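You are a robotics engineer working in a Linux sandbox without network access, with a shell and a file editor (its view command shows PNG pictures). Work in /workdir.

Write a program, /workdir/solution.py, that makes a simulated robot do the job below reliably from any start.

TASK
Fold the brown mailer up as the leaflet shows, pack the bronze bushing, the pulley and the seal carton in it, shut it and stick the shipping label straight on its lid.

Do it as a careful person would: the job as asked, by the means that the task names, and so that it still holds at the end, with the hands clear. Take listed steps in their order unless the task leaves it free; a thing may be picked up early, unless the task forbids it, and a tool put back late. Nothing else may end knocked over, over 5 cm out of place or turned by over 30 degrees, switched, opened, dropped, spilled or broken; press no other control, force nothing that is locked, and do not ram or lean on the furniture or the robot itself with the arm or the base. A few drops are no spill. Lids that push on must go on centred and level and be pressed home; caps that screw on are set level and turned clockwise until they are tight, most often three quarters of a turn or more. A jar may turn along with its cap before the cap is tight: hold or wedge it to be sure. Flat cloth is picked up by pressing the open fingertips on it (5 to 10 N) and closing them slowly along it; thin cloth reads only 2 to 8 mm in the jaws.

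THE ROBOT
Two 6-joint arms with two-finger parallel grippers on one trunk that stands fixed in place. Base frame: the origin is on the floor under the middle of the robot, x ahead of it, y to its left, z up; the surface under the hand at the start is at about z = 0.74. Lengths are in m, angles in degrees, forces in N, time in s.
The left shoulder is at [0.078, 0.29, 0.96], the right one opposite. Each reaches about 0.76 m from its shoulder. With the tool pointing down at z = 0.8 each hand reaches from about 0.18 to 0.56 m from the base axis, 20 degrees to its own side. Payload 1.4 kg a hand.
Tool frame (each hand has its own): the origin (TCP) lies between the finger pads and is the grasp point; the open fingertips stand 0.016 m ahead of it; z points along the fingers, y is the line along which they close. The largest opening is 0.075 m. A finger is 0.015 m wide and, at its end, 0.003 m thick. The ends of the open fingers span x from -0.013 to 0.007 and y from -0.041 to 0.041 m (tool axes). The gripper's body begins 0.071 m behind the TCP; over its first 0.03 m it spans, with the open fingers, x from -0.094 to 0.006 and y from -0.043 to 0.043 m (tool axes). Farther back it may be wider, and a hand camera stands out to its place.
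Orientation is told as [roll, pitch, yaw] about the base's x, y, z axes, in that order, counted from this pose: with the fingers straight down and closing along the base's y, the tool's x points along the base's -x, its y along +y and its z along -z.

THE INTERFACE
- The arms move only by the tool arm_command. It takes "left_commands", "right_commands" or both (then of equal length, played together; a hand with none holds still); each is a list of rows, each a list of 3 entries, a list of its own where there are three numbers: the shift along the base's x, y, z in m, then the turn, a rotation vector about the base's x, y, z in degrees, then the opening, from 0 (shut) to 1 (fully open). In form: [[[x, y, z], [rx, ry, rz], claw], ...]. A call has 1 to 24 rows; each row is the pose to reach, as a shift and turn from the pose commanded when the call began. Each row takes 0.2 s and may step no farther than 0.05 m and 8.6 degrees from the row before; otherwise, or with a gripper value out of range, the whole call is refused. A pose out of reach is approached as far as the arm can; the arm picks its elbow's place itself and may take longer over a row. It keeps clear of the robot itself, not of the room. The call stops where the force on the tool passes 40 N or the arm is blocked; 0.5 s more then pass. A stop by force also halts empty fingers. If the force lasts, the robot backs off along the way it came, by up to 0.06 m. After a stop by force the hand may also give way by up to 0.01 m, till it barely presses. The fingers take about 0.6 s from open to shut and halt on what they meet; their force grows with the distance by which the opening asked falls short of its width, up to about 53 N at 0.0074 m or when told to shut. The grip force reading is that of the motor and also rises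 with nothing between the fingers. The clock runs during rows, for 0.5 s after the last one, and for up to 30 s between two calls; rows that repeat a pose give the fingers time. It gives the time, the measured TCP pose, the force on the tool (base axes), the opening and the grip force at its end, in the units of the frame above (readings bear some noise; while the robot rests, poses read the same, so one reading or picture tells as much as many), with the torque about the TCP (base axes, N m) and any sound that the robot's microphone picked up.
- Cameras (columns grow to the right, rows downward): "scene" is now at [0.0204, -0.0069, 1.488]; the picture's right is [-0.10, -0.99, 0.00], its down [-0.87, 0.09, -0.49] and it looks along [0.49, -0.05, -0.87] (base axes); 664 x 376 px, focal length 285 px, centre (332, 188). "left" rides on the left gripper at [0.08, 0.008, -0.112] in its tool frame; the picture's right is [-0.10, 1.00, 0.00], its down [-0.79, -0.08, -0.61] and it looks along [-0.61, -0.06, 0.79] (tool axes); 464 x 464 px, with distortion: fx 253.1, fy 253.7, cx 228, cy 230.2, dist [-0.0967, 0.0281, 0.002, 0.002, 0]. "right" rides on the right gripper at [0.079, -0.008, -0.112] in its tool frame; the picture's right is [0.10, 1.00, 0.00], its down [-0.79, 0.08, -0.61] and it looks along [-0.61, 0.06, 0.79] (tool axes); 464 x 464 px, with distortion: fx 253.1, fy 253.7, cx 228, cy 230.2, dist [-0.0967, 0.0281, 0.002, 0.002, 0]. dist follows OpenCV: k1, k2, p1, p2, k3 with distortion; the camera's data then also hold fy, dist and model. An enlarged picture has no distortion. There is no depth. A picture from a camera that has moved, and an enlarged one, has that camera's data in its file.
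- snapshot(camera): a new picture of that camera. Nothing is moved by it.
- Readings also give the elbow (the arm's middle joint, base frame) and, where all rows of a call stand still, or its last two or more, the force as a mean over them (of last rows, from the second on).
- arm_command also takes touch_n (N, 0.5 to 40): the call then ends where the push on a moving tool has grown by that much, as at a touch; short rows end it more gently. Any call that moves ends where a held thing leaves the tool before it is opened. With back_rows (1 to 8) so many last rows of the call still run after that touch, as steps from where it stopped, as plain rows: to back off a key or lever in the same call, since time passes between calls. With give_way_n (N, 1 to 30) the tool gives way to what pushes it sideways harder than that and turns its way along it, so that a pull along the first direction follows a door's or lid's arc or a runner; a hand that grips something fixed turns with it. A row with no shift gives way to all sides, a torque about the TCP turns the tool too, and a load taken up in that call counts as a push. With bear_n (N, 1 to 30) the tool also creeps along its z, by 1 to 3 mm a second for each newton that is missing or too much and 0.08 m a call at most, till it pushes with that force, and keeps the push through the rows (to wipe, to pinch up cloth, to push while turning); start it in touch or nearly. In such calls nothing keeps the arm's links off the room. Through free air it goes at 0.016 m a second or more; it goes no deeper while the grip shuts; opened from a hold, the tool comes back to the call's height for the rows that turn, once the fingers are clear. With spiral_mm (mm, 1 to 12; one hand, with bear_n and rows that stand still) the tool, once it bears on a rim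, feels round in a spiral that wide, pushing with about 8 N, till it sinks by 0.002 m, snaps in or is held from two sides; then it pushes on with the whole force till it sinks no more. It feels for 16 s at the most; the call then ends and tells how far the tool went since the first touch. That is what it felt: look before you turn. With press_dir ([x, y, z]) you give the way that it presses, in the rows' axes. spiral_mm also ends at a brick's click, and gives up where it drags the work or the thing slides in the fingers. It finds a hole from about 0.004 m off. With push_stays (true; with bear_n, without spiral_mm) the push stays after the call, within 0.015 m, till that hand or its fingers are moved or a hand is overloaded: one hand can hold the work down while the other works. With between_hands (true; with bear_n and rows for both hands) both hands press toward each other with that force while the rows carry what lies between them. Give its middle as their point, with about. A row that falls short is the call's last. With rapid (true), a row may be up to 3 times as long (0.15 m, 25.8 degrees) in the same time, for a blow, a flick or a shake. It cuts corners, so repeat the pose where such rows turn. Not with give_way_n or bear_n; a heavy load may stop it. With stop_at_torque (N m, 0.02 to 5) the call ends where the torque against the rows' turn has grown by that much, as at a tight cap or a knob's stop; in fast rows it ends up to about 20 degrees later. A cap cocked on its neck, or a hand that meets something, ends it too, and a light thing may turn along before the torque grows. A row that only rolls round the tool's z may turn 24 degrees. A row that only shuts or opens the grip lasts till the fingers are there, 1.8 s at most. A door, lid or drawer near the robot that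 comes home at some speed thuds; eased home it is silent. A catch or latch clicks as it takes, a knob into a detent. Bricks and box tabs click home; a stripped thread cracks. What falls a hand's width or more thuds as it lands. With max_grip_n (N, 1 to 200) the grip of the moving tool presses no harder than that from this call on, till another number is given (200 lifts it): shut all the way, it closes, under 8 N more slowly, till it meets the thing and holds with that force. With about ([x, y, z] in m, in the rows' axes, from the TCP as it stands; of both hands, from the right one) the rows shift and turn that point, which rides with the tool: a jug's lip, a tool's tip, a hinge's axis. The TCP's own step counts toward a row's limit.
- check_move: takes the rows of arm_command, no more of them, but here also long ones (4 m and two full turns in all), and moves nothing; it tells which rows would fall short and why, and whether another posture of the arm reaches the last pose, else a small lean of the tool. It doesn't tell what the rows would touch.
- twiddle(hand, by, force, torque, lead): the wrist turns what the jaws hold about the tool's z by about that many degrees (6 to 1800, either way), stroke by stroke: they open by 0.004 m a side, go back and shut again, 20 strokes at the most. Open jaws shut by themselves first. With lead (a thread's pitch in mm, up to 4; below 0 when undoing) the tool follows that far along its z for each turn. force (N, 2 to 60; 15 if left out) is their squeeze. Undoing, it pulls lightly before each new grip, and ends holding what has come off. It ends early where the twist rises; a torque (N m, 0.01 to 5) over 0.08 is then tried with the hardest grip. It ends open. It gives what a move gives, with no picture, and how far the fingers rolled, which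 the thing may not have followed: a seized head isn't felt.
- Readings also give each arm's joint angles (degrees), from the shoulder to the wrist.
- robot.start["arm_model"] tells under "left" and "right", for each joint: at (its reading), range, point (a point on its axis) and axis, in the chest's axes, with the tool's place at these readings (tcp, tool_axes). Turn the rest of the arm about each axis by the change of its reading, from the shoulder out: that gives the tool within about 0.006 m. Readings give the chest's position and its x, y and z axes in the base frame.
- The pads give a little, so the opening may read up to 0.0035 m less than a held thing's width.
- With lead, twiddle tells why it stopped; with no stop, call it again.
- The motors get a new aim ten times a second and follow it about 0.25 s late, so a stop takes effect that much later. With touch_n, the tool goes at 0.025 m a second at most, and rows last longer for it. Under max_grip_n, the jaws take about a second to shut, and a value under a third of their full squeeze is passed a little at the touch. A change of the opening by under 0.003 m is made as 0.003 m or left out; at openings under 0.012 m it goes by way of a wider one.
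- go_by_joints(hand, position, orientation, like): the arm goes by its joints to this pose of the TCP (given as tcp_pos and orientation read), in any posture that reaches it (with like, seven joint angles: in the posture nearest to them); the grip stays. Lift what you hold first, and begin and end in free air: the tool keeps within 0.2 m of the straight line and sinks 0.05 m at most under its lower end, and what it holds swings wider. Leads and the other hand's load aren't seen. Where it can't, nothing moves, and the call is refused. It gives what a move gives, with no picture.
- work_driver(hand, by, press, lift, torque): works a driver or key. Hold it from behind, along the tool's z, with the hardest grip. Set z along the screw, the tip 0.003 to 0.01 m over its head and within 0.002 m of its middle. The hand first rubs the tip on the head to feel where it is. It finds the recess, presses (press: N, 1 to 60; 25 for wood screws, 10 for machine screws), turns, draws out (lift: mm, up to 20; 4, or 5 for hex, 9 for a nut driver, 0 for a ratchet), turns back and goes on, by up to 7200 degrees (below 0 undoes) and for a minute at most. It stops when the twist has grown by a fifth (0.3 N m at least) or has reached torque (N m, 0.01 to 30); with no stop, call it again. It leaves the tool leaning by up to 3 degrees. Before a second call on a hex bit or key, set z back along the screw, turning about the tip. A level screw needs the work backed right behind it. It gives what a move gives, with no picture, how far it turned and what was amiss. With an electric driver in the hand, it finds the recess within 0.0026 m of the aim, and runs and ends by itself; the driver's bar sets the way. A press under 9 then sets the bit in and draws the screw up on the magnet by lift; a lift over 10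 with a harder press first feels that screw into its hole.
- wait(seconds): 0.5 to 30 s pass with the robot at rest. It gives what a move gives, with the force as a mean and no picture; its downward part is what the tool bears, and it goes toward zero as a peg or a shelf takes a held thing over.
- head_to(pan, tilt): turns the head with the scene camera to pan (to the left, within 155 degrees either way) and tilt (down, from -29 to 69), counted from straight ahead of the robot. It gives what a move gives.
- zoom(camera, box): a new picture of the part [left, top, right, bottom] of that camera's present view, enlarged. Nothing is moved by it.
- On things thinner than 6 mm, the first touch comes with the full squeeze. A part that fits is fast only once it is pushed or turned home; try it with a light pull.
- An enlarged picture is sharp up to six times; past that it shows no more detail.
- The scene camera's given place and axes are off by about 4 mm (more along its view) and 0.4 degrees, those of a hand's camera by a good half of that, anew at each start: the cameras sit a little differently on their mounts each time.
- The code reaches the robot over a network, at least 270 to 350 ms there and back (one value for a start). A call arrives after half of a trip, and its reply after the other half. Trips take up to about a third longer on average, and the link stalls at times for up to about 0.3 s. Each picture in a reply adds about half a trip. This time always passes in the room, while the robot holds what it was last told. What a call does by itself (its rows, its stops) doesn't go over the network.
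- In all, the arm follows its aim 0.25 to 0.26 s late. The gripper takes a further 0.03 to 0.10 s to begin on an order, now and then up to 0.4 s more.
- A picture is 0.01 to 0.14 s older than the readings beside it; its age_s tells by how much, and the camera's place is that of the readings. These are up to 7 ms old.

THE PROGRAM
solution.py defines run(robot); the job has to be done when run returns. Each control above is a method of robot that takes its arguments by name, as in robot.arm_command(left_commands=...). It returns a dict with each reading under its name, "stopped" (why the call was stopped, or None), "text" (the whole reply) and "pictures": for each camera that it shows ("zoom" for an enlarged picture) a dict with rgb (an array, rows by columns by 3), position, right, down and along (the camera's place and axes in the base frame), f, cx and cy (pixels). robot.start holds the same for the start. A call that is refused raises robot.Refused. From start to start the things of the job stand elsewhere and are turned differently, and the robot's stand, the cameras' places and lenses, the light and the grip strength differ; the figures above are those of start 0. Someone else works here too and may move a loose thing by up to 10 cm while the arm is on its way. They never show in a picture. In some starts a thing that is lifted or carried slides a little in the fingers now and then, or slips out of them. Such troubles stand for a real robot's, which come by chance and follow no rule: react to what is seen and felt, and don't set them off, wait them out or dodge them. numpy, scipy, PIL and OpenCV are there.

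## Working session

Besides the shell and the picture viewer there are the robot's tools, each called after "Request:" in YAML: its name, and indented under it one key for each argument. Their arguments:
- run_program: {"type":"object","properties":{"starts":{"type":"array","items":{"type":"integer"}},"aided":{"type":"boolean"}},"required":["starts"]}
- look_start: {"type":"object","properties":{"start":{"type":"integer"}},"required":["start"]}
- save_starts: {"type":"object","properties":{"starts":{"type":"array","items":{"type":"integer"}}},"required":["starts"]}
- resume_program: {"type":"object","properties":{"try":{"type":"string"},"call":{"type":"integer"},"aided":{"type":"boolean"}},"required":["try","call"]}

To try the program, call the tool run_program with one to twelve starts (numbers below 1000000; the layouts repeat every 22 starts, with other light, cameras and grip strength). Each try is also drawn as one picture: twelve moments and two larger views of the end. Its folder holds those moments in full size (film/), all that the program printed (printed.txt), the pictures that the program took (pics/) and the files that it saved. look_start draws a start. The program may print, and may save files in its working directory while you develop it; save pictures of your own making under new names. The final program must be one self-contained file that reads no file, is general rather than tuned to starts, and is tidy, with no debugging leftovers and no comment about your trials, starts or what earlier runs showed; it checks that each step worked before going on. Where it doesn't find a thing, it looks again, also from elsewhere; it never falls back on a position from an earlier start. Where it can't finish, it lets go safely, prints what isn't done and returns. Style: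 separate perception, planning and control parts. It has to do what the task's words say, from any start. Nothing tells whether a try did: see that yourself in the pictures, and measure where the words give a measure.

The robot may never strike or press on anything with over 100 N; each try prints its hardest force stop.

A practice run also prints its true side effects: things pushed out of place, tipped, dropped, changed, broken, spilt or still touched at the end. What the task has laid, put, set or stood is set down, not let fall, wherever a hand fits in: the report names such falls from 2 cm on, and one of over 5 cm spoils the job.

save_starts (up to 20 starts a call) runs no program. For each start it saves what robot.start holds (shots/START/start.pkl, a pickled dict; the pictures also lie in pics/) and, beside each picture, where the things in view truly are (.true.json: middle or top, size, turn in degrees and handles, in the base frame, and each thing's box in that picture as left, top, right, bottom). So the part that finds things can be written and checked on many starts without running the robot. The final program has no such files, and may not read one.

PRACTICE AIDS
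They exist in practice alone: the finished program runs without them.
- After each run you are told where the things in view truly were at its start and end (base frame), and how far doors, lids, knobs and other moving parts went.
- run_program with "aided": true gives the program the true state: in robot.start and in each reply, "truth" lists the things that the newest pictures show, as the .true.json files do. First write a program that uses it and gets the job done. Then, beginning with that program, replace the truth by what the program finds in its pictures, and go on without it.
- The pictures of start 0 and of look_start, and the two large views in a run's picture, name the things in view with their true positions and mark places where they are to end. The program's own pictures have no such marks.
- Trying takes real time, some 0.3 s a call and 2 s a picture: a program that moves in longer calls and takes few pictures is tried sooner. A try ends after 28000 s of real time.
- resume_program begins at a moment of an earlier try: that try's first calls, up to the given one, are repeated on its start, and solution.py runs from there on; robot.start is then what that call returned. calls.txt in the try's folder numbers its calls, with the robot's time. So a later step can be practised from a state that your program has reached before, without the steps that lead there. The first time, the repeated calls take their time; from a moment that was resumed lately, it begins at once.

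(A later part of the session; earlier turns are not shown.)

```bash
cd /workdir && for s in 8 5 16; do echo == $s; sed -n '/bearings/,$p' runs/099_start$s/log.txt | cut -c1-200; done
```

```text
== 8
#51 bearings
#52 spot shipping label p23 (414,-285,-88) q0.99 true (414,-281,815,-88) tilt 0
#55  tip [1 -51 59] F [1 1 0] label [414 -281 815] -88.0 0 [0.815, 0.816] feeder ('[461 -280 777]', -88.0, 0)
#61 at tip [1 -23 1] F [0 -1 2] label [414 -281 815] -88.0 0 [0.815, 0.816] feeder ('[461 -280 777]', -88.0, 0)
#63 shut tip [2 -20 7] F [1 -2 -2] label [413 -282 824] -88.0 0 [0.815, 0.832] feeder ('[461 -280 777]', -88.0, 0)
#65 4 tip [2 -21 7] F [-1 10 -9] label [413 -282 824] -88.0 0 [0.815, 0.832] feeder ('[461 -280 777]', -88.0, 0)
#67 10 tip [1 -29 6] F [-0 10 -9] label [406 -282 824] -87.0 0 [0.815, 0.833] feeder ('[454 -279 777]', -87.0, 0)
#69 16 tip [0 -36 7] F [0 9 -9] label [398 -282 824] -87.0 0 [0.815, 0.833] feeder ('[446 -279 777]', -87.0, 0)
#71 22 tip [0 -43 7] F [-1 9 -9] label [390 -282 824] -86.0 0 [0.815, 0.833] feeder ('[438 -279 777]', -86.0, 0)
#73 28 tip [-0 -51 8] F [1 9 -11] label [382 -282 824] -86.0 0 [0.815, 0.833] feeder ('[430 -279 777]', -86.0, 0)
#75 34 tip [-0 -60 8] F [-1 7 -10] label [373 -282 824] -86.0 0 [0.815, 0.834] feeder ('[420 -279 777]', -86.0, 0)
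#77 40 tip [-0 -68 8] F [0 9 -12] label [364 -282 824] -86.0 0 [0.815, 0.834] feeder ('[412 -279 777]', -86.0, 0)
#79 46 tip [-0 -76 8] F [0 7 -11] label [356 -282 825] -86.0 0 [0.815, 0.834] feeder ('[404 -279 777]', -86.0, 0)
#81 52 tip [-1 -85 9] F [1 8 -12] label [347 -282 825] -86.0 0 [0.815, 0.834] feeder ('[395 -279 777]', -86.0, 0)
#83 58 tip [-0 -95 9] F [-1 6 -11] label [337 -283 825] -86.0 0 [0.815, 0.835] feeder ('[385 -280 777]', -86.0, 0)
calls 83 real 146 s
== 5
#48 bearings
#49 spot shipping label p23 (384,-267,-94) q0.99 true (375,-267,815,-94) tilt 0
#52  tip [1 -50 57] F [-1 2 -0] label [375 -267 815] -94.0 0 [0.815, 0.816] feeder ('[423 -270 777]', -94.0, 0)
#59 at tip [-2 -21 -0] F [1 -1 1] label [375 -267 815] -94.0 0 [0.815, 0.816] feeder ('[423 -270 777]', -94.0, 0)
#60 EXTRA {'stopped': 'stopped in row 2 (right hand): the force on the tool passed its limit at 51 N (the readings are from after the stop); the commanded pose is now the measured one'}
FAILED stopped in row 2 (right hand): the force on the tool passed its limit at 51 N (the readings are from after the stop); the commanded pose is now the measured one
calls 60 real 106 s
== 16
#49 bearings
#50 spot shipping label p23 (603,-303,-93) q0.99 true (607,-302,815,-93) tilt 0
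#53  tip [1 -50 56] F [-1 -0 1] label [607 -302 815] -93.0 0 [0.815, 0.816] feeder ('[654 -304 777]', -93.0, 0)
#60 at tip [-0 -21 0] F [0 -2 1] label [607 -302 815] -93.0 0 [0.815, 0.816] feeder ('[654 -304 777]', -93.0, 0)
#62 shut tip [-0 -23 10] F [-2 -5 0] label [606 -302 824] -93.0 0 [0.815, 0.832] feeder ('[654 -304 777]', -93.0, 0)
#64 4 tip [-1 -23 10] F [-3 2 1] label [606 -302 824] -93.0 0 [0.815, 0.832] feeder ('[654 -304 777]', -93.0, 0)
#66 10 tip [-1 -23 11] F [-1 7 -4] label [606 -302 823] -93.0 0 [0.815, 0.832] feeder ('[654 -304 777]', -93.0, 0)
#68 16 tip [-2 -23 11] F [-2 13 -8] label [606 -302 823] -93.0 0 [0.815, 0.832] feeder ('[654 -304 777]', -93.0, 0)
#70 22 tip [-3 -31 11] F [-0 11 -8] label [598 -301 824] -92.0 0 [0.815, 0.832] feeder ('[646 -303 777]', -92.0, 0)
#72 28 tip [-3 -37 12] F [-0 11 -8] label [592 -301 824] -92.0 0 [0.815, 0.832] feeder ('[640 -302 777]', -92.0, 0)
#74 34 tip [-3 -44 12] F [-2 11 -8] label [585 -301 824] -91.0 0 [0.815, 0.833] feeder ('[633 -302 777]', -91.0, 0)
#76 40 tip [-3 -52 13] F [-1 11 -9] label [577 -300 824] -91.0 0 [0.815, 0.833] feeder ('[625 -301 777]', -91.0, 0)
#78 46 tip [-2 -60 13] F [-0 10 -10] label [569 -300 824] -91.0 0 [0.815, 0.833] feeder ('[617 -301 777]', -91.0, 0)
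#80 52 tip [-2 -66 13] F [-0 12 -10] label [563 -300 824] -91.0 0 [0.815, 0.833] feeder ('[611 -301 777]', -91.0, 0)
#82 58 tip [-2 -75 13] F [-0 10 -10] label [553 -300 824] -91.0 0 [0.815, 0.834] feeder ('[601 -300 777]', -91.0, 0)
calls 82 real 146 s
```

```bash
cd /workdir && ls runs/084_start5/pics | tr '\n' ' '; tail -25 runs/084_start5/calls.txt | cut -c1-150; python3 - <<'EOF'
import cv2,glob,numpy as np
fs=sorted(glob.glob('runs/084_start5/pics/*right.png'))
ims=[cv2.resize(cv2.imread(f)[70:340,90:360],(360,360),interpolation=cv2.INTER_CUBIC) for f in fs[-6:-1]]
cv2.imwrite('tmp/a.png',np.hstack(ims))
EOF
```

```text
637_zoom.json 637_zoom.png 642_right.json 642_right.png 645_right.json 645_right.png 646_zoom.json 646_zoom.png 649_right.json 649_right.png 650_zoom.json 650_zoom.png 652_right.json 652_right.png 654_right.json 654_right.png 656_right.json 656_right.png 658_right.json 658_right.png 659_zoom.json 659_zoom.png 565 1333.4 s arm_command
566 1335.3 s arm_command
567 1339.5 s arm_command
568 1339.8 s zoom
569 1345.5 s arm_command
570 1347.3 s arm_command
571 1348.6 s arm_command
572 1349.8 s arm_command
573 1350.2 s snapshot
574 1351.6 s arm_command
575 1353.5 s arm_command
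576 1353.8 s snapshot
577 1354.3 s zoom
578 1358.5 s arm_command
579 1358.9 s snapshot
580 1359.4 s zoom
581 1361.2 s arm_command
582 1361.5 s snapshot
583 1363.8 s arm_command
584 1364.1 s snapshot
585 1366.5 s arm_command
586 1366.9 s snapshot
587 1370.3 s arm_command
588 1370.6 s snapshot
589 1371.1 s zoom
```

View /workdir/tmp/a.png

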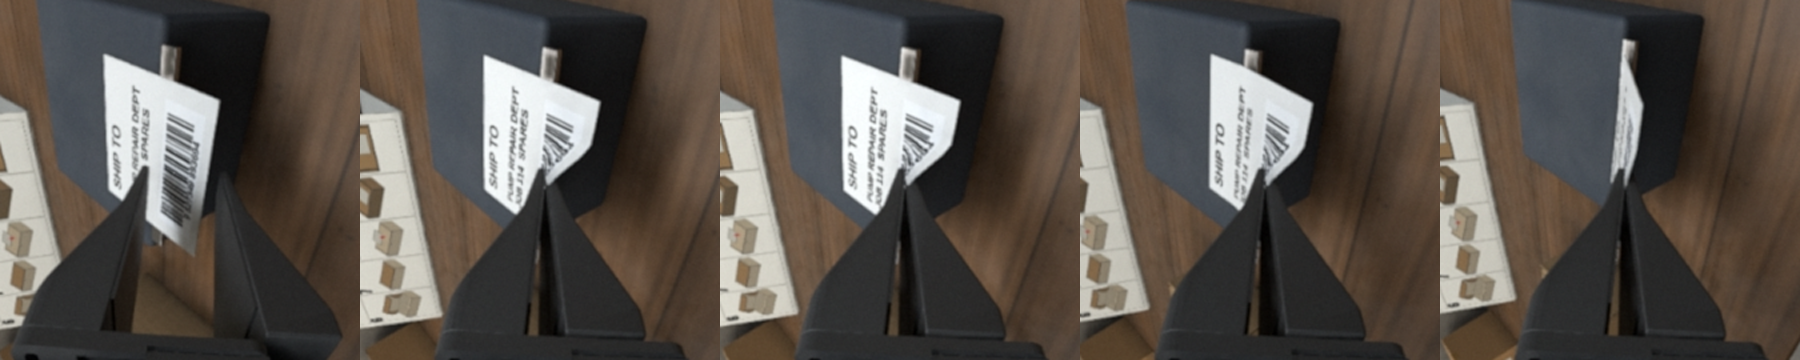

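```bash
cd /workdir && ls && wc -l src/*
```

```text
dev
old
pics
runs
shots
solution.py
src
start0
tmp
   251 src/10_base.py
   171 src/20_arm.py
   180 src/30_belief.py
   199 src/35_edges.py
   138 src/37_shape.py
   114 src/40_things.py
   289 src/50_rig.py
   140 src/55_eyes.py
   190 src/60_plans.py
   235 src/62_strokes.py
   488 src/64_folds.py
   131 src/66_hands.py
   583 src/70_steps.py
  3109 total
```

```bash
cd /workdir && cat tmp/x.py && grep -n "label" src/64_folds.py src/70_steps.py | head -80
```

```text
def lab(job,tag=''):
    job.rig.view('right'); t=Dev.truth['shipping label']; f=Dev.truth.get('label feeder'); a=job.rig.arms['right']; R=turn(UP,Dev.lab.yaw)
    g=lambda v:'[%.0f %.0f %.0f]'%tuple(v)
    log('#%d'%Dev.n,tag,'tip',g((a.pose()[0]-Dev.lab.place)@R*1e3),'F',g(a.force@R),'label',g(np.array(t['centre'])*1e3),t['yaw'],t['tilt'],t['foot_top_z'],'feeder',f and (g(np.array(f['centre'])*1e3),f['yaw'],f['tilt']))
def experiment(job):
    rig,hands=job.rig,job.hands; job.get_bearings(); mark(); log("#%d bearings"%Dev.n)
    job.planner.target,label=LABEL,job.eyes.find(LABEL); Dev.lab=label; R=turn(UP,label.yaw)
    take=label_grip(label,-22,0,0,45,1)
    hands.travel("right", raised(drawn_back(take, 0.04), 0.03), hold=3); lab(job)
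    rig.move("right", drawn_back(take, 0.035), hold=2); rig.approach("right", take); lab(job,'at')
    p=label_grip(label,-12,10,0,45,1).tip
    rig.move('right',Aim(p,width=0.0),hold=8,max_grip_n=200); hands.gripping.add('right'); lab(job,'shut'); mark()
    for d in range(4,60,6):
        rig.move('right',Aim(p+R@np.array([0,-d*.8,d*.6])*MM),step=4*MM,hold=1); lab(job,str(d))
    return True
src/64_folds.py:357:# Planning: the parts and the label
src/64_folds.py:445:LABEL_X = 20.0  # the label's middle lies so far to the right on the lid
src/64_folds.py:446:LABEL_STRIP = 70 / 3  # the label bends in about so many mm
src/64_folds.py:449:def label_grip(label, along, free, skew, lean, camera):
src/64_folds.py:450:    """The grip on a label's near edge when a line across it lies flat and some length of it rises to the fingertips."""
src/64_folds.py:451:    slope = turn(UP, label.yaw) @ turn((1, 0, 0), lean - 90)
src/64_folds.py:453:    return Aim(label.at((0, along * MM, 0)) - free * MM * slope[:, 1], axes, 0.03)
src/64_folds.py:456:def label_place(mailer):
src/64_folds.py:461:    """Aims that lay the label on the lid from its far edge on."""
src/64_folds.py:462:    return [label_grip(label_place(mailer), 35 - n * LABEL_STRIP, 57 - n * LABEL_STRIP, skew, lean, camera)._replace(width=0.0) for n in range(3)]
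src/64_folds.py:466:    """Aims that draw the opened fingers off the laid label's near edge."""
src/64_folds.py:471:    """Aims with which the left fingertips press the label on all over."""
src/64_folds.py:477:def plan_label(planner, mailer):
src/64_folds.py:478:    """The right hand's grip on the label in its feeder, and the skew, lean and camera side for laying it."""
src/64_folds.py:479:    label, options = planner.belief.things[LABEL], []
src/64_folds.py:482:        takes = [label_grip(label, -22, 0, skew, lean, camera) for lean in leans]
src/70_steps.py:15:        self.label_grip = None  # how the right hand holds the label, once it does
src/70_steps.py:19:            ("finding the mailer, the parts and the label", self.get_bearings),
src/70_steps.py:27:            ("sticking the label on", self.label),
src/70_steps.py:478:    # ---------------------------------------------------------------------- the lid and the label
src/70_steps.py:517:    def label(self):
src/70_steps.py:518:        self.achieve("taking the label", lambda: self.label_grip is not None, self.take_label)
src/70_steps.py:519:        self.hands.travel("right", raised(laying(self.mailer, *self.label_grip)[0], 0.05))
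src/70_steps.py:521:        self.lay_label(laying(self.mailer, *self.label_grip))
src/70_steps.py:522:        self.dab_label()
src/70_steps.py:525:        goal = label_place(self.mailer)
src/70_steps.py:526:        label = self.eyes.spot(LABEL, goal.place)
src/70_steps.py:527:        if label.quality < 0.5 or abs(sin(label.yaw - goal.yaw)) > sin(6) or np.linalg.norm(label.place - goal.place) > 0.015:
src/70_steps.py:528:            raise Failure("the label is not straight on the lid")
src/70_steps.py:530:    def take_label(self):
src/70_steps.py:531:        """Grip the edge that stands out of the feeder and peel the label off its liner."""
src/70_steps.py:533:        self.planner.target, label = LABEL, self.eyes.find(LABEL)
src/70_steps.py:534:        take, grip = plan_label(self.planner, self.mailer)
src/70_steps.py:540:        peeled = take.tip + turn(UP, label.yaw) @ [0, 0.019, 0.046]
src/70_steps.py:543:        if self.eyes.spot(LABEL, label.place, 0.03).quality > 0.6:
src/70_steps.py:544:            raise Failure("the label has stayed in its feeder")
src/70_steps.py:545:        self.label_grip = grip
src/70_steps.py:547:    def lay_label(self, aims):
src/70_steps.py:548:        """Lay the label down from its far edge, hold it there and slip the fingers off."""
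src/70_steps.py:563:    def dab_label(self):
src/70_steps.py:583:    print("The mailer is folded, packed, shut and labelled.")
```

```bash
cd /workdir && sed -n 440,488p src/64_folds.py && sed -n 515,583p src/70_steps.py && cat src/50_rig.py
```

```text
    shift = mailer.way(*(way + 8 * unit(way))) * MM
    return [coming_to(Touch(top + 0.008 * UP, [mailer], -UP)), [Touch(top + share * shift, [mailer], -UP, 3.0) for share in (0, 0, 1)]]


LID_TOP = 66.0
LABEL_X = 20.0  # the label's middle lies so far to the right on the lid
LABEL_STRIP = 70 / 3  # the label bends in about so many mm


def label_grip(label, along, free, skew, lean, camera):
    """The grip on a label's near edge when a line across it lies flat and some length of it rises to the fingertips."""
    slope = turn(UP, label.yaw) @ turn((1, 0, 0), lean - 90)
    axes = tool_axes(slope @ [sin(skew), cos(skew), 0], camera * slope @ [cos(skew), -sin(skew), 0])
    return Aim(label.at((0, along * MM, 0)) - free * MM * slope[:, 1], axes, 0.03)


def label_place(mailer):
    return Sighting(mailer.at(LABEL_X, 0, LID_TOP), mailer.yaw, 1.0)


def laying(mailer, skew, lean, camera):
    """Aims that lay the label on the lid from its far edge on."""
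    return [label_grip(label_place(mailer), 35 - n * LABEL_STRIP, 57 - n * LABEL_STRIP, skew, lean, camera)._replace(width=0.0) for n in range(3)]


def slipping_off(mailer, last):
    """Aims that draw the opened fingers off the laid label's near edge."""
    return [last._replace(tip=last.tip + mailer.way(*way), width=0.012) for way in ((0, -0.03, 0.016), (0.03, -0.03, 0.04))]


def dabs(planner, mailer):
    """Aims with which the left fingertips press the label on all over."""
    places = [mailer.at(LABEL_X + x, y, LID_TOP) for x, y in ((0, 0), (24, 22), (24, -2), (24, -25), (0, -25), (-24, -25), (-24, -2), (-24, 22))]
    axes = planner.hold("left", places[1:2], 5, [mailer], None).axes
    return [Aim(tips_for(Touch(place, None, -UP), axes), axes, 0.0) for place in places]


def plan_label(planner, mailer):
    """The right hand's grip on the label in its feeder, and the skew, lean and camera side for laying it."""
    label, options = planner.belief.things[LABEL], []
    for skew, camera in itertools.product((0, -10, 10, -20, 20, -30, 30), (1, -1)):
        leans = np.array([45, 52, 60])
        takes = [label_grip(label, -22, 0, skew, lean, camera) for lean in leans]
        take_cost, take = planner.choose("right", [[aim, drawn_back(aim, 0.04), raised(aim, 0.06)] for aim in takes], [[mailer]] * 3, None, (leans - 45) / 10)
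        lays = [[raised(aim, 6 * MM) for aim in laying(mailer, skew, lean, camera)] for lean in leans]
        lays = [aims + slipping_off(mailer, aims[-1]) for aims in lays]
        lay_cost, lay = planner.choose("right", lays, [[mailer]] * 5, None, np.abs(leans - 52) / 10)
        options.append((take_cost + lay_cost + (skew / 12) ** 2, "right", (takes[take], (skew, leans[lay], camera))))
    return best_option(options)[1]
            self.belief.hold_fast({"lid": 90, "tuck flap": 90, "left lid wing": 90, "right lid wing": 90})

    def label(self):
        self.achieve("taking the label", lambda: self.label_grip is not None, self.take_label)
        self.hands.travel("right", raised(laying(self.mailer, *self.label_grip)[0], 0.05))
        self.eyes.glance()
        self.lay_label(laying(self.mailer, *self.label_grip))
        self.dab_label()
        self.hands.retire()
        self.eyes.look()
        goal = label_place(self.mailer)
        label = self.eyes.spot(LABEL, goal.place)
        if label.quality < 0.5 or abs(sin(label.yaw - goal.yaw)) > sin(6) or np.linalg.norm(label.place - goal.place) > 0.015:
            raise Failure("the label is not straight on the lid")

    def take_label(self):
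        """Grip the edge that stands out of the feeder and peel the label off its liner."""
        rig, hands = self.rig, self.hands
        self.planner.target, label = LABEL, self.eyes.find(LABEL)
        take, grip = plan_label(self.planner, self.mailer)
        hands.travel("right", raised(drawn_back(take, 0.04), 0.03), hold=3)
        self.confirm_thing("right", LABEL)
        rig.move("right", drawn_back(take, 0.035), hold=2)
        rig.approach("right", take)
        hands.grip("right", 20)
        peeled = take.tip + turn(UP, label.yaw) @ [0, 0.019, 0.046]
        rig.move("right", Aim(peeled), Aim(peeled + 0.04 * UP), step=4 * MM, hold=1)
        hands.retire()
        if self.eyes.spot(LABEL, label.place, 0.03).quality > 0.6:
            raise Failure("the label has stayed in its feeder")
        self.label_grip = grip

    def lay_label(self, aims):
        """Lay the label down from its far edge, hold it there and slip the fingers off."""
        rig, hands, mailer = self.rig, self.hands, self.mailer
        rig.approach("right", raised(aims[0], 8 * MM))
        for aim in aims:
            rig.move("right", aim, step=4 * MM, hold=2, may_slip=1)
        press = self.planner.hold("left", [mailer.at(LABEL_X + x, 22, LID_TOP) for x in (-20, -10, 0)], 6, [mailer], None)
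        hands.hover("left", press)
        hands.hold_down("left", press, 6)
        rig.move("right", Aim(aims[-1].tip + 4 * MM * UP), may_slip=1)
        hands.open("right", 0.012)
        rig.move("right", *slipping_off(mailer, aims[-1]), step=6 * MM, hold=1)
        hands.let_go("left")
        hands.travel("left", rest_aim("left"))
        hands.retire()

    def dab_label(self):
        self.eyes.glance()
        aims = dabs(self.planner, self.mailer)
        self.hands.hover("left", aims[0])
        for aim in aims:
            self.rig.move("left", raised(aim, 0.012))
            self.rig.move("left", aim, Aim(push=-5 * UP), Aim(push=-5 * UP), Aim(push=-5 * UP), Aim(), raised(aim, 0.012), step=6 * MM)
        self.hands.let_go("left")


def run(robot):
    job = Job(robot)
    steps = job.steps()
    for number, (_, step) in enumerate(steps):
        try:
            step()
        except Failure as trouble:
            job.hands.recover()
            print(f"Stopped: {trouble}. Not done: {', '.join(name for name, _ in steps[number:])}.")
            return
    print("The mailer is folded, packed, shut and labelled.")


# ======================================================================================
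# Control: moving the fingertips to true poses with soft arms
# ======================================================================================

NO_PUSH = np.zeros(3)
ROWS_PER_CALL = 24


class Stopped(Failure):
    """The robot ended a move early."""


def row_of(stop):
    """The number of the row in which a call was stopped."""
    found = re.search(r"row (\d+)", stop)
    return int(found[1]) if found else 1


class Aim(NamedTuple):
    """A waypoint of the fingertips' middle. What is None stays as it was; a push must be repeated."""
    tip: np.ndarray = None
    axes: np.ndarray = None
    width: float = None
    push: np.ndarray = NO_PUSH


def raised(aim, height):
    return aim._replace(tip=aim.tip + height * UP)


def drawn_back(aim, distance):
    return aim._replace(tip=aim.tip - distance * aim.axes[:, 2])


class Row(NamedTuple):
    """One step of an arm: the joint readings wanted and the command that brings them about."""
    wanted: np.ndarray
    command: np.ndarray
    width: float
    push: np.ndarray
    sliding: np.ndarray  # which way each joint last slid, -1 to 1


class Arm:
    def __init__(self, hand, belief, reply):
        self.hand, self.chain, self.belief = hand, CHAINS[hand], belief
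        self.read(reply)
        self.row = Row(self.joints, self.joints, min(self.width, JAW_SPAN), NO_PUSH, np.zeros(6))
        self.adrift = False  # whether a stop has left the robot's command to this arm uncertain

    def read(self, reply):
        self.joints = np.delete(reply[self.hand + "_joint angles"], 2) * DEG
        self.width = reply[self.hand + "_gripper_width"]
        self.force = np.array(reply[self.hand + "_contact_force"])

    def stay_here(self):
        self.row = Row(self.joints, self.joints, self.row.width, NO_PUSH, np.zeros(6))
        self.adrift = True

    def errors(self, joints, push):
        """True joint angles less those read, while the fingertips push with a force."""
        bending = self.belief.mean[FLEX[self.hand]] * self.chain.push_torques(joints, push)
        return self.belief.joint_errors(self.hand, joints) - bending

    def pose_at(self, joints, push=NO_PUSH):
        tip, axes = self.chain.tip(joints + self.errors(joints, push))
        return tip + self.belief.mean[BASE_SHIFT[self.hand]], axes

    def pose(self):
        """Where the fingertips are."""
        return self.pose_at(self.joints, self.row.push)

    def aim(self):
        """Where the fingertips were last sent."""
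        return Aim(*self.pose_at(self.row.wanted, self.row.push), self.row.width, self.row.push)

    def postures(self, tips, axes):
        """About the joint readings for many poses at once."""
        return self.chain.solve(tips - self.belief.mean[BASE_SHIFT[self.hand]], axes) - self.belief.mean[OFFSETS[self.hand]]

    def poses(self, joints):
        """About the fingertips' poses for many joint readings at once."""
        tips, axes = self.chain.tips(joints + self.belief.mean[OFFSETS[self.hand]])
        return tips + self.belief.mean[BASE_SHIFT[self.hand]], axes

    def joints_for(self, tip, axes, push=NO_PUSH):
        """The joint readings at which the fingertips truly have a pose, or None."""
        true = self.chain.solve(tip - self.belief.mean[BASE_SHIFT[self.hand]], axes)
        if np.isnan(true).any():
            return None
        joints = true - self.errors(true - self.errors(true, push), push)
        return joints if self.chain.margin(joints) > 0 else None

    def balls(self, joints=None, width=None):
        """The room that the arm takes up, now or at other readings."""
        joints, width = self.joints if joints is None else joints, self.width if width is None else width
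        return self.chain.balls(joints + self.errors(joints, NO_PUSH), width) + np.r_[self.belief.mean[BASE_SHIFT[self.hand]], 0]

    def row_after(self, last, wanted, width, push):
        sliding = np.clip(last.sliding + (wanted - last.wanted) / (0.25 * DEG), -1, 1)
        command = wanted + sliding * self.chain.friction(wanted) + self.chain.push_torques(wanted, push) / SERVO_STIFFNESS
        return Row(wanted, command, width, push, sliding)

    def line(self, last, start, end, count):
        """Rows along a straight line between two aims."""
        rows, swing = [], log_rot(end.axes @ start.axes.T)
        for share in np.arange(1, count + 1) / count:
            tip, push = start.tip + share * (end.tip - start.tip), start.push + share * (end.push - start.push)
            wanted = self.joints_for(tip, exp_rot(share * swing) @ start.axes, push)
            if wanted is None:
                raise Failure(f"the {self.hand} hand cannot reach {np.round(tip, 3)}")
            last = self.row_after(last, wanted, start.width + share * (end.width - start.width), push)
            rows.append(last)
        return rows

    def sweep(self, last, wanted, width):
        """Rows along a straight line of the joints."""
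        first, count = last, int(np.abs(wanted - last.wanted).max() / (6 * DEG)) + 1
        rows = []
        for share in np.arange(1, count + 1) / count:
            last = self.row_after(last, first.wanted + share * (wanted - first.wanted), width, NO_PUSH)
            rows.append(last)
        return rows

    def miss(self):
        """From the fingertips to their aim, along the tool's axes."""
        tip, axes = self.pose()
        return (self.aim().tip - tip) @ axes

    def correction(self):
        """A row that takes out, with the wrist, what the sticking of the joints has left across the tool."""
        row, change = self.row, np.zeros(6)
        slopes = self.chain.tip_slopes(self.joints)[3:5] @ self.pose()[1][:, :2]
        change[3:5] = np.linalg.solve(slopes @ slopes.T + 1e-4 * np.eye(2), slopes @ self.miss()[:2])
        moved = np.abs(change) > 0.15 * DEG
        onward = moved & (change * row.sliding > 0)
        command = np.where(onward, row.command + change, row.command)
        command = np.where(moved & ~onward, self.joints + change + np.sign(change) * self.chain.friction(self.joints), command)
        return row._replace(command=command, sliding=np.where(moved, np.sign(change), row.sliding))

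    def step_between(self, first, second):
        """The shift and turn (degrees) of the commanded TCP from one row to another."""
        (start, start_axes), (end, end_axes) = (self.chain.forward(row.command)[:2] for row in (first, second))
        return end - start, log_rot(end_axes @ start_axes.T) / DEG


class Rig:
    """The robot's controls, in true poses."""

    def __init__(self, robot, belief):
        self.robot = robot
        self.arms = {hand: Arm(hand, belief, robot.start) for hand in HANDS}
        self.clicks = 0

    def call(self, control, **arguments):
        try:
            reply = getattr(self.robot, control)(**arguments)
        except self.robot.Refused as refusal:
            raise Stopped(str(refusal))
        for arm in self.arms.values():
            arm.read(reply)
        self.clicks += "click" in str(reply.get("heard"))
        return reply

    def play(self, rows, hold=0, may_slip=0, **options):
        """Run rows for one or both hands, then rest for some more."""
        count = max(map(len, rows.values())) + hold
        rows = {hand: self.led(hand_rows + hand_rows[-1:] * (count - len(hand_rows))) for hand, hand_rows in rows.items()}
        steps = self.shortened([self.arms[hand] for hand in rows], zip(*rows.values()))
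        while steps:
            part, steps = steps[:ROWS_PER_CALL], steps[ROWS_PER_CALL:]
            done = [[self.arms[hand].row for hand in rows]] + part
            reply = self.send(dict(zip(rows, zip(*part))), options)
            trouble = reply["stopped"] or next((f"{key}: {reply[key]}" for key in reply if "reach" in key), None)
            if trouble:
                number = min(row_of(trouble), len(part))
                left = dict(zip(rows, map(list, zip(*done[number:] + steps))))
                left = {hand: left.get(hand, [arm.row]) for hand, arm in self.arms.items()}
                for hand, row in zip(rows, done[number - 1]):
                    self.arms[hand].row = row
                for arm in self.arms.values() if reply["stopped"] else ():
                    arm.stay_here()
                if may_slip and "held thing left" in trouble:
                    return self.play(left, 1, may_slip - 1, **options)
                raise Stopped(trouble)
        return reply

    def send(self, rows, options):
        commands = {
            hand + "_commands": [
                [*(v.tolist() for v in self.arms[hand].step_between(self.arms[hand].row, row)), float(np.clip(row.width / JAW_SPAN, 0, 1))]
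                for row in hand_rows
            ]
            for hand, hand_rows in rows.items()
        }
        reply = self.call("arm_command", **commands, **options)
        for hand, hand_rows in rows.items():
            self.arms[hand].row = hand_rows[-1]
        return reply

    @staticmethod
    def led(rows):
        """The same rows with the slow wrist joints commanded a little early."""
        return [a._replace(command=a.command + WRIST_DELAY * (b.wanted - a.wanted)) for a, b in zip(rows, rows[1:] + rows[-1:])]

    @staticmethod
    def shortened(arms, steps):
        """The same steps, with those divided that are longer than the robot allows."""
        result, last = [], [arm.row for arm in arms]
        for step in steps:
            sizes = [arm.step_between(a, b) for arm, a, b in zip(arms, last, step)]
            count = 1 + int(max(max(np.linalg.norm(shift) / 0.046, np.linalg.norm(swing) / 8.0) for shift, swing in sizes))
            for share in np.arange(1, count + 1) / count:
                result.append([b._replace(command=a.command + share * (b.command - a.command)) for a, b in zip(last, step)])
            last = step
        return result

    def move_together(self, paths, step=20 * MM, spin=5.0, hold=0, **options):
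        """Lead the hands through equally many aims, in straight lines of at most step and spin a row."""
        starts = {hand: self.arms[hand].aim() for hand in paths}
        rows = {hand: [self.arms[hand].row] for hand in paths}
        for aims in zip(*paths.values()):
            ends, count = {}, 1
            for (hand, start), aim in zip(starts.items(), aims):
                end = ends[hand] = Aim(*(old if new is None else new for old, new in zip(start, aim)))
                count = max(count, np.linalg.norm(end.tip - start.tip) / step, np.linalg.norm(end.push - start.push) / 4,
                            np.linalg.norm(log_rot(end.axes @ start.axes.T)) / DEG / spin)
            for hand in paths:
                rows[hand] += self.arms[hand].line(rows[hand][-1], starts[hand], ends[hand], int(np.ceil(count - 0.01)))
            starts = ends
        return self.play({hand: rows[hand][1:] for hand in paths}, hold, **options)

    def move(self, hand, *aims, **options):
        return self.move_together({hand: aims}, **options)

    def approach(self, hand, aim):
        """Go to an aim next to something, slowly at the last, and settle there."""
        way = aim.tip - self.arms[hand].aim().tip
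        if np.linalg.norm(way) > 0.02:
            self.move(hand, aim._replace(tip=aim.tip - 0.015 * unit(way)))
        self.move(hand, aim, step=5 * MM, hold=2)
        self.settle(hand)

    def swing(self, routes, hold=0):
        """Take hands through free air by way of far-off aims, joint by joint."""
        rows = {}
        for hand, aims in routes.items():
            arm = self.arms[hand]
            rows[hand] = [arm.row]
            for aim in aims:
                wanted, last = arm.joints_for(aim.tip, aim.axes), rows[hand][-1]
                if wanted is None:
                    raise Failure(f"the {hand} hand cannot reach {np.round(aim.tip, 3)}")
                rows[hand] += [last] + arm.sweep(last, wanted, last.width if aim.width is None else aim.width)
        self.play({hand: hand_rows[2:] for hand, hand_rows in rows.items()}, hold)

    def settle(self, *hands, within=1.2 * MM, tries=3):
        """Work hands that hang free closer to their aims."""
        for _ in range(tries):
            arms = [self.arms[hand] for hand in hands]
            rows = {arm.hand: [arm.correction()] for arm in arms if np.linalg.norm(arm.miss()[:2]) > within}
            if not rows:
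                return
            self.play(rows, hold=1)

    def view(self, name, box=None):
        """A new picture of a camera, or of a part of its field."""
        if box is None:
            picture = self.robot.snapshot(camera=name)["pictures"][name]
        else:
            picture = self.robot.zoom(camera=name, box=[int(round(side)) for side in box])["pictures"]["zoom"]
        return View(name, picture, {hand: arm.joints for hand, arm in self.arms.items()},
                    {hand: arm.width for hand, arm in self.arms.items()})

    def turn_head(self, pan, tilt):
        self.call("head_to", pan=pan, tilt=tilt)

    def wait(self, seconds):
        self.call("wait", seconds=seconds)

    def resync(self, hand):
        """After a stop, make the robot's command to a free arm agree with the arm's readings again."""
        reply, arm = self.call("wait", seconds=0.5), self.arms[hand]
        arm.stay_here()
        self.call("go_by_joints", hand=hand, position=list(reply[hand + "_tcp_pos"]),
                  orientation=list(reply[hand + "_orientation"]), like=list(reply[hand + "_joint angles"]))
        arm.adrift = False
```

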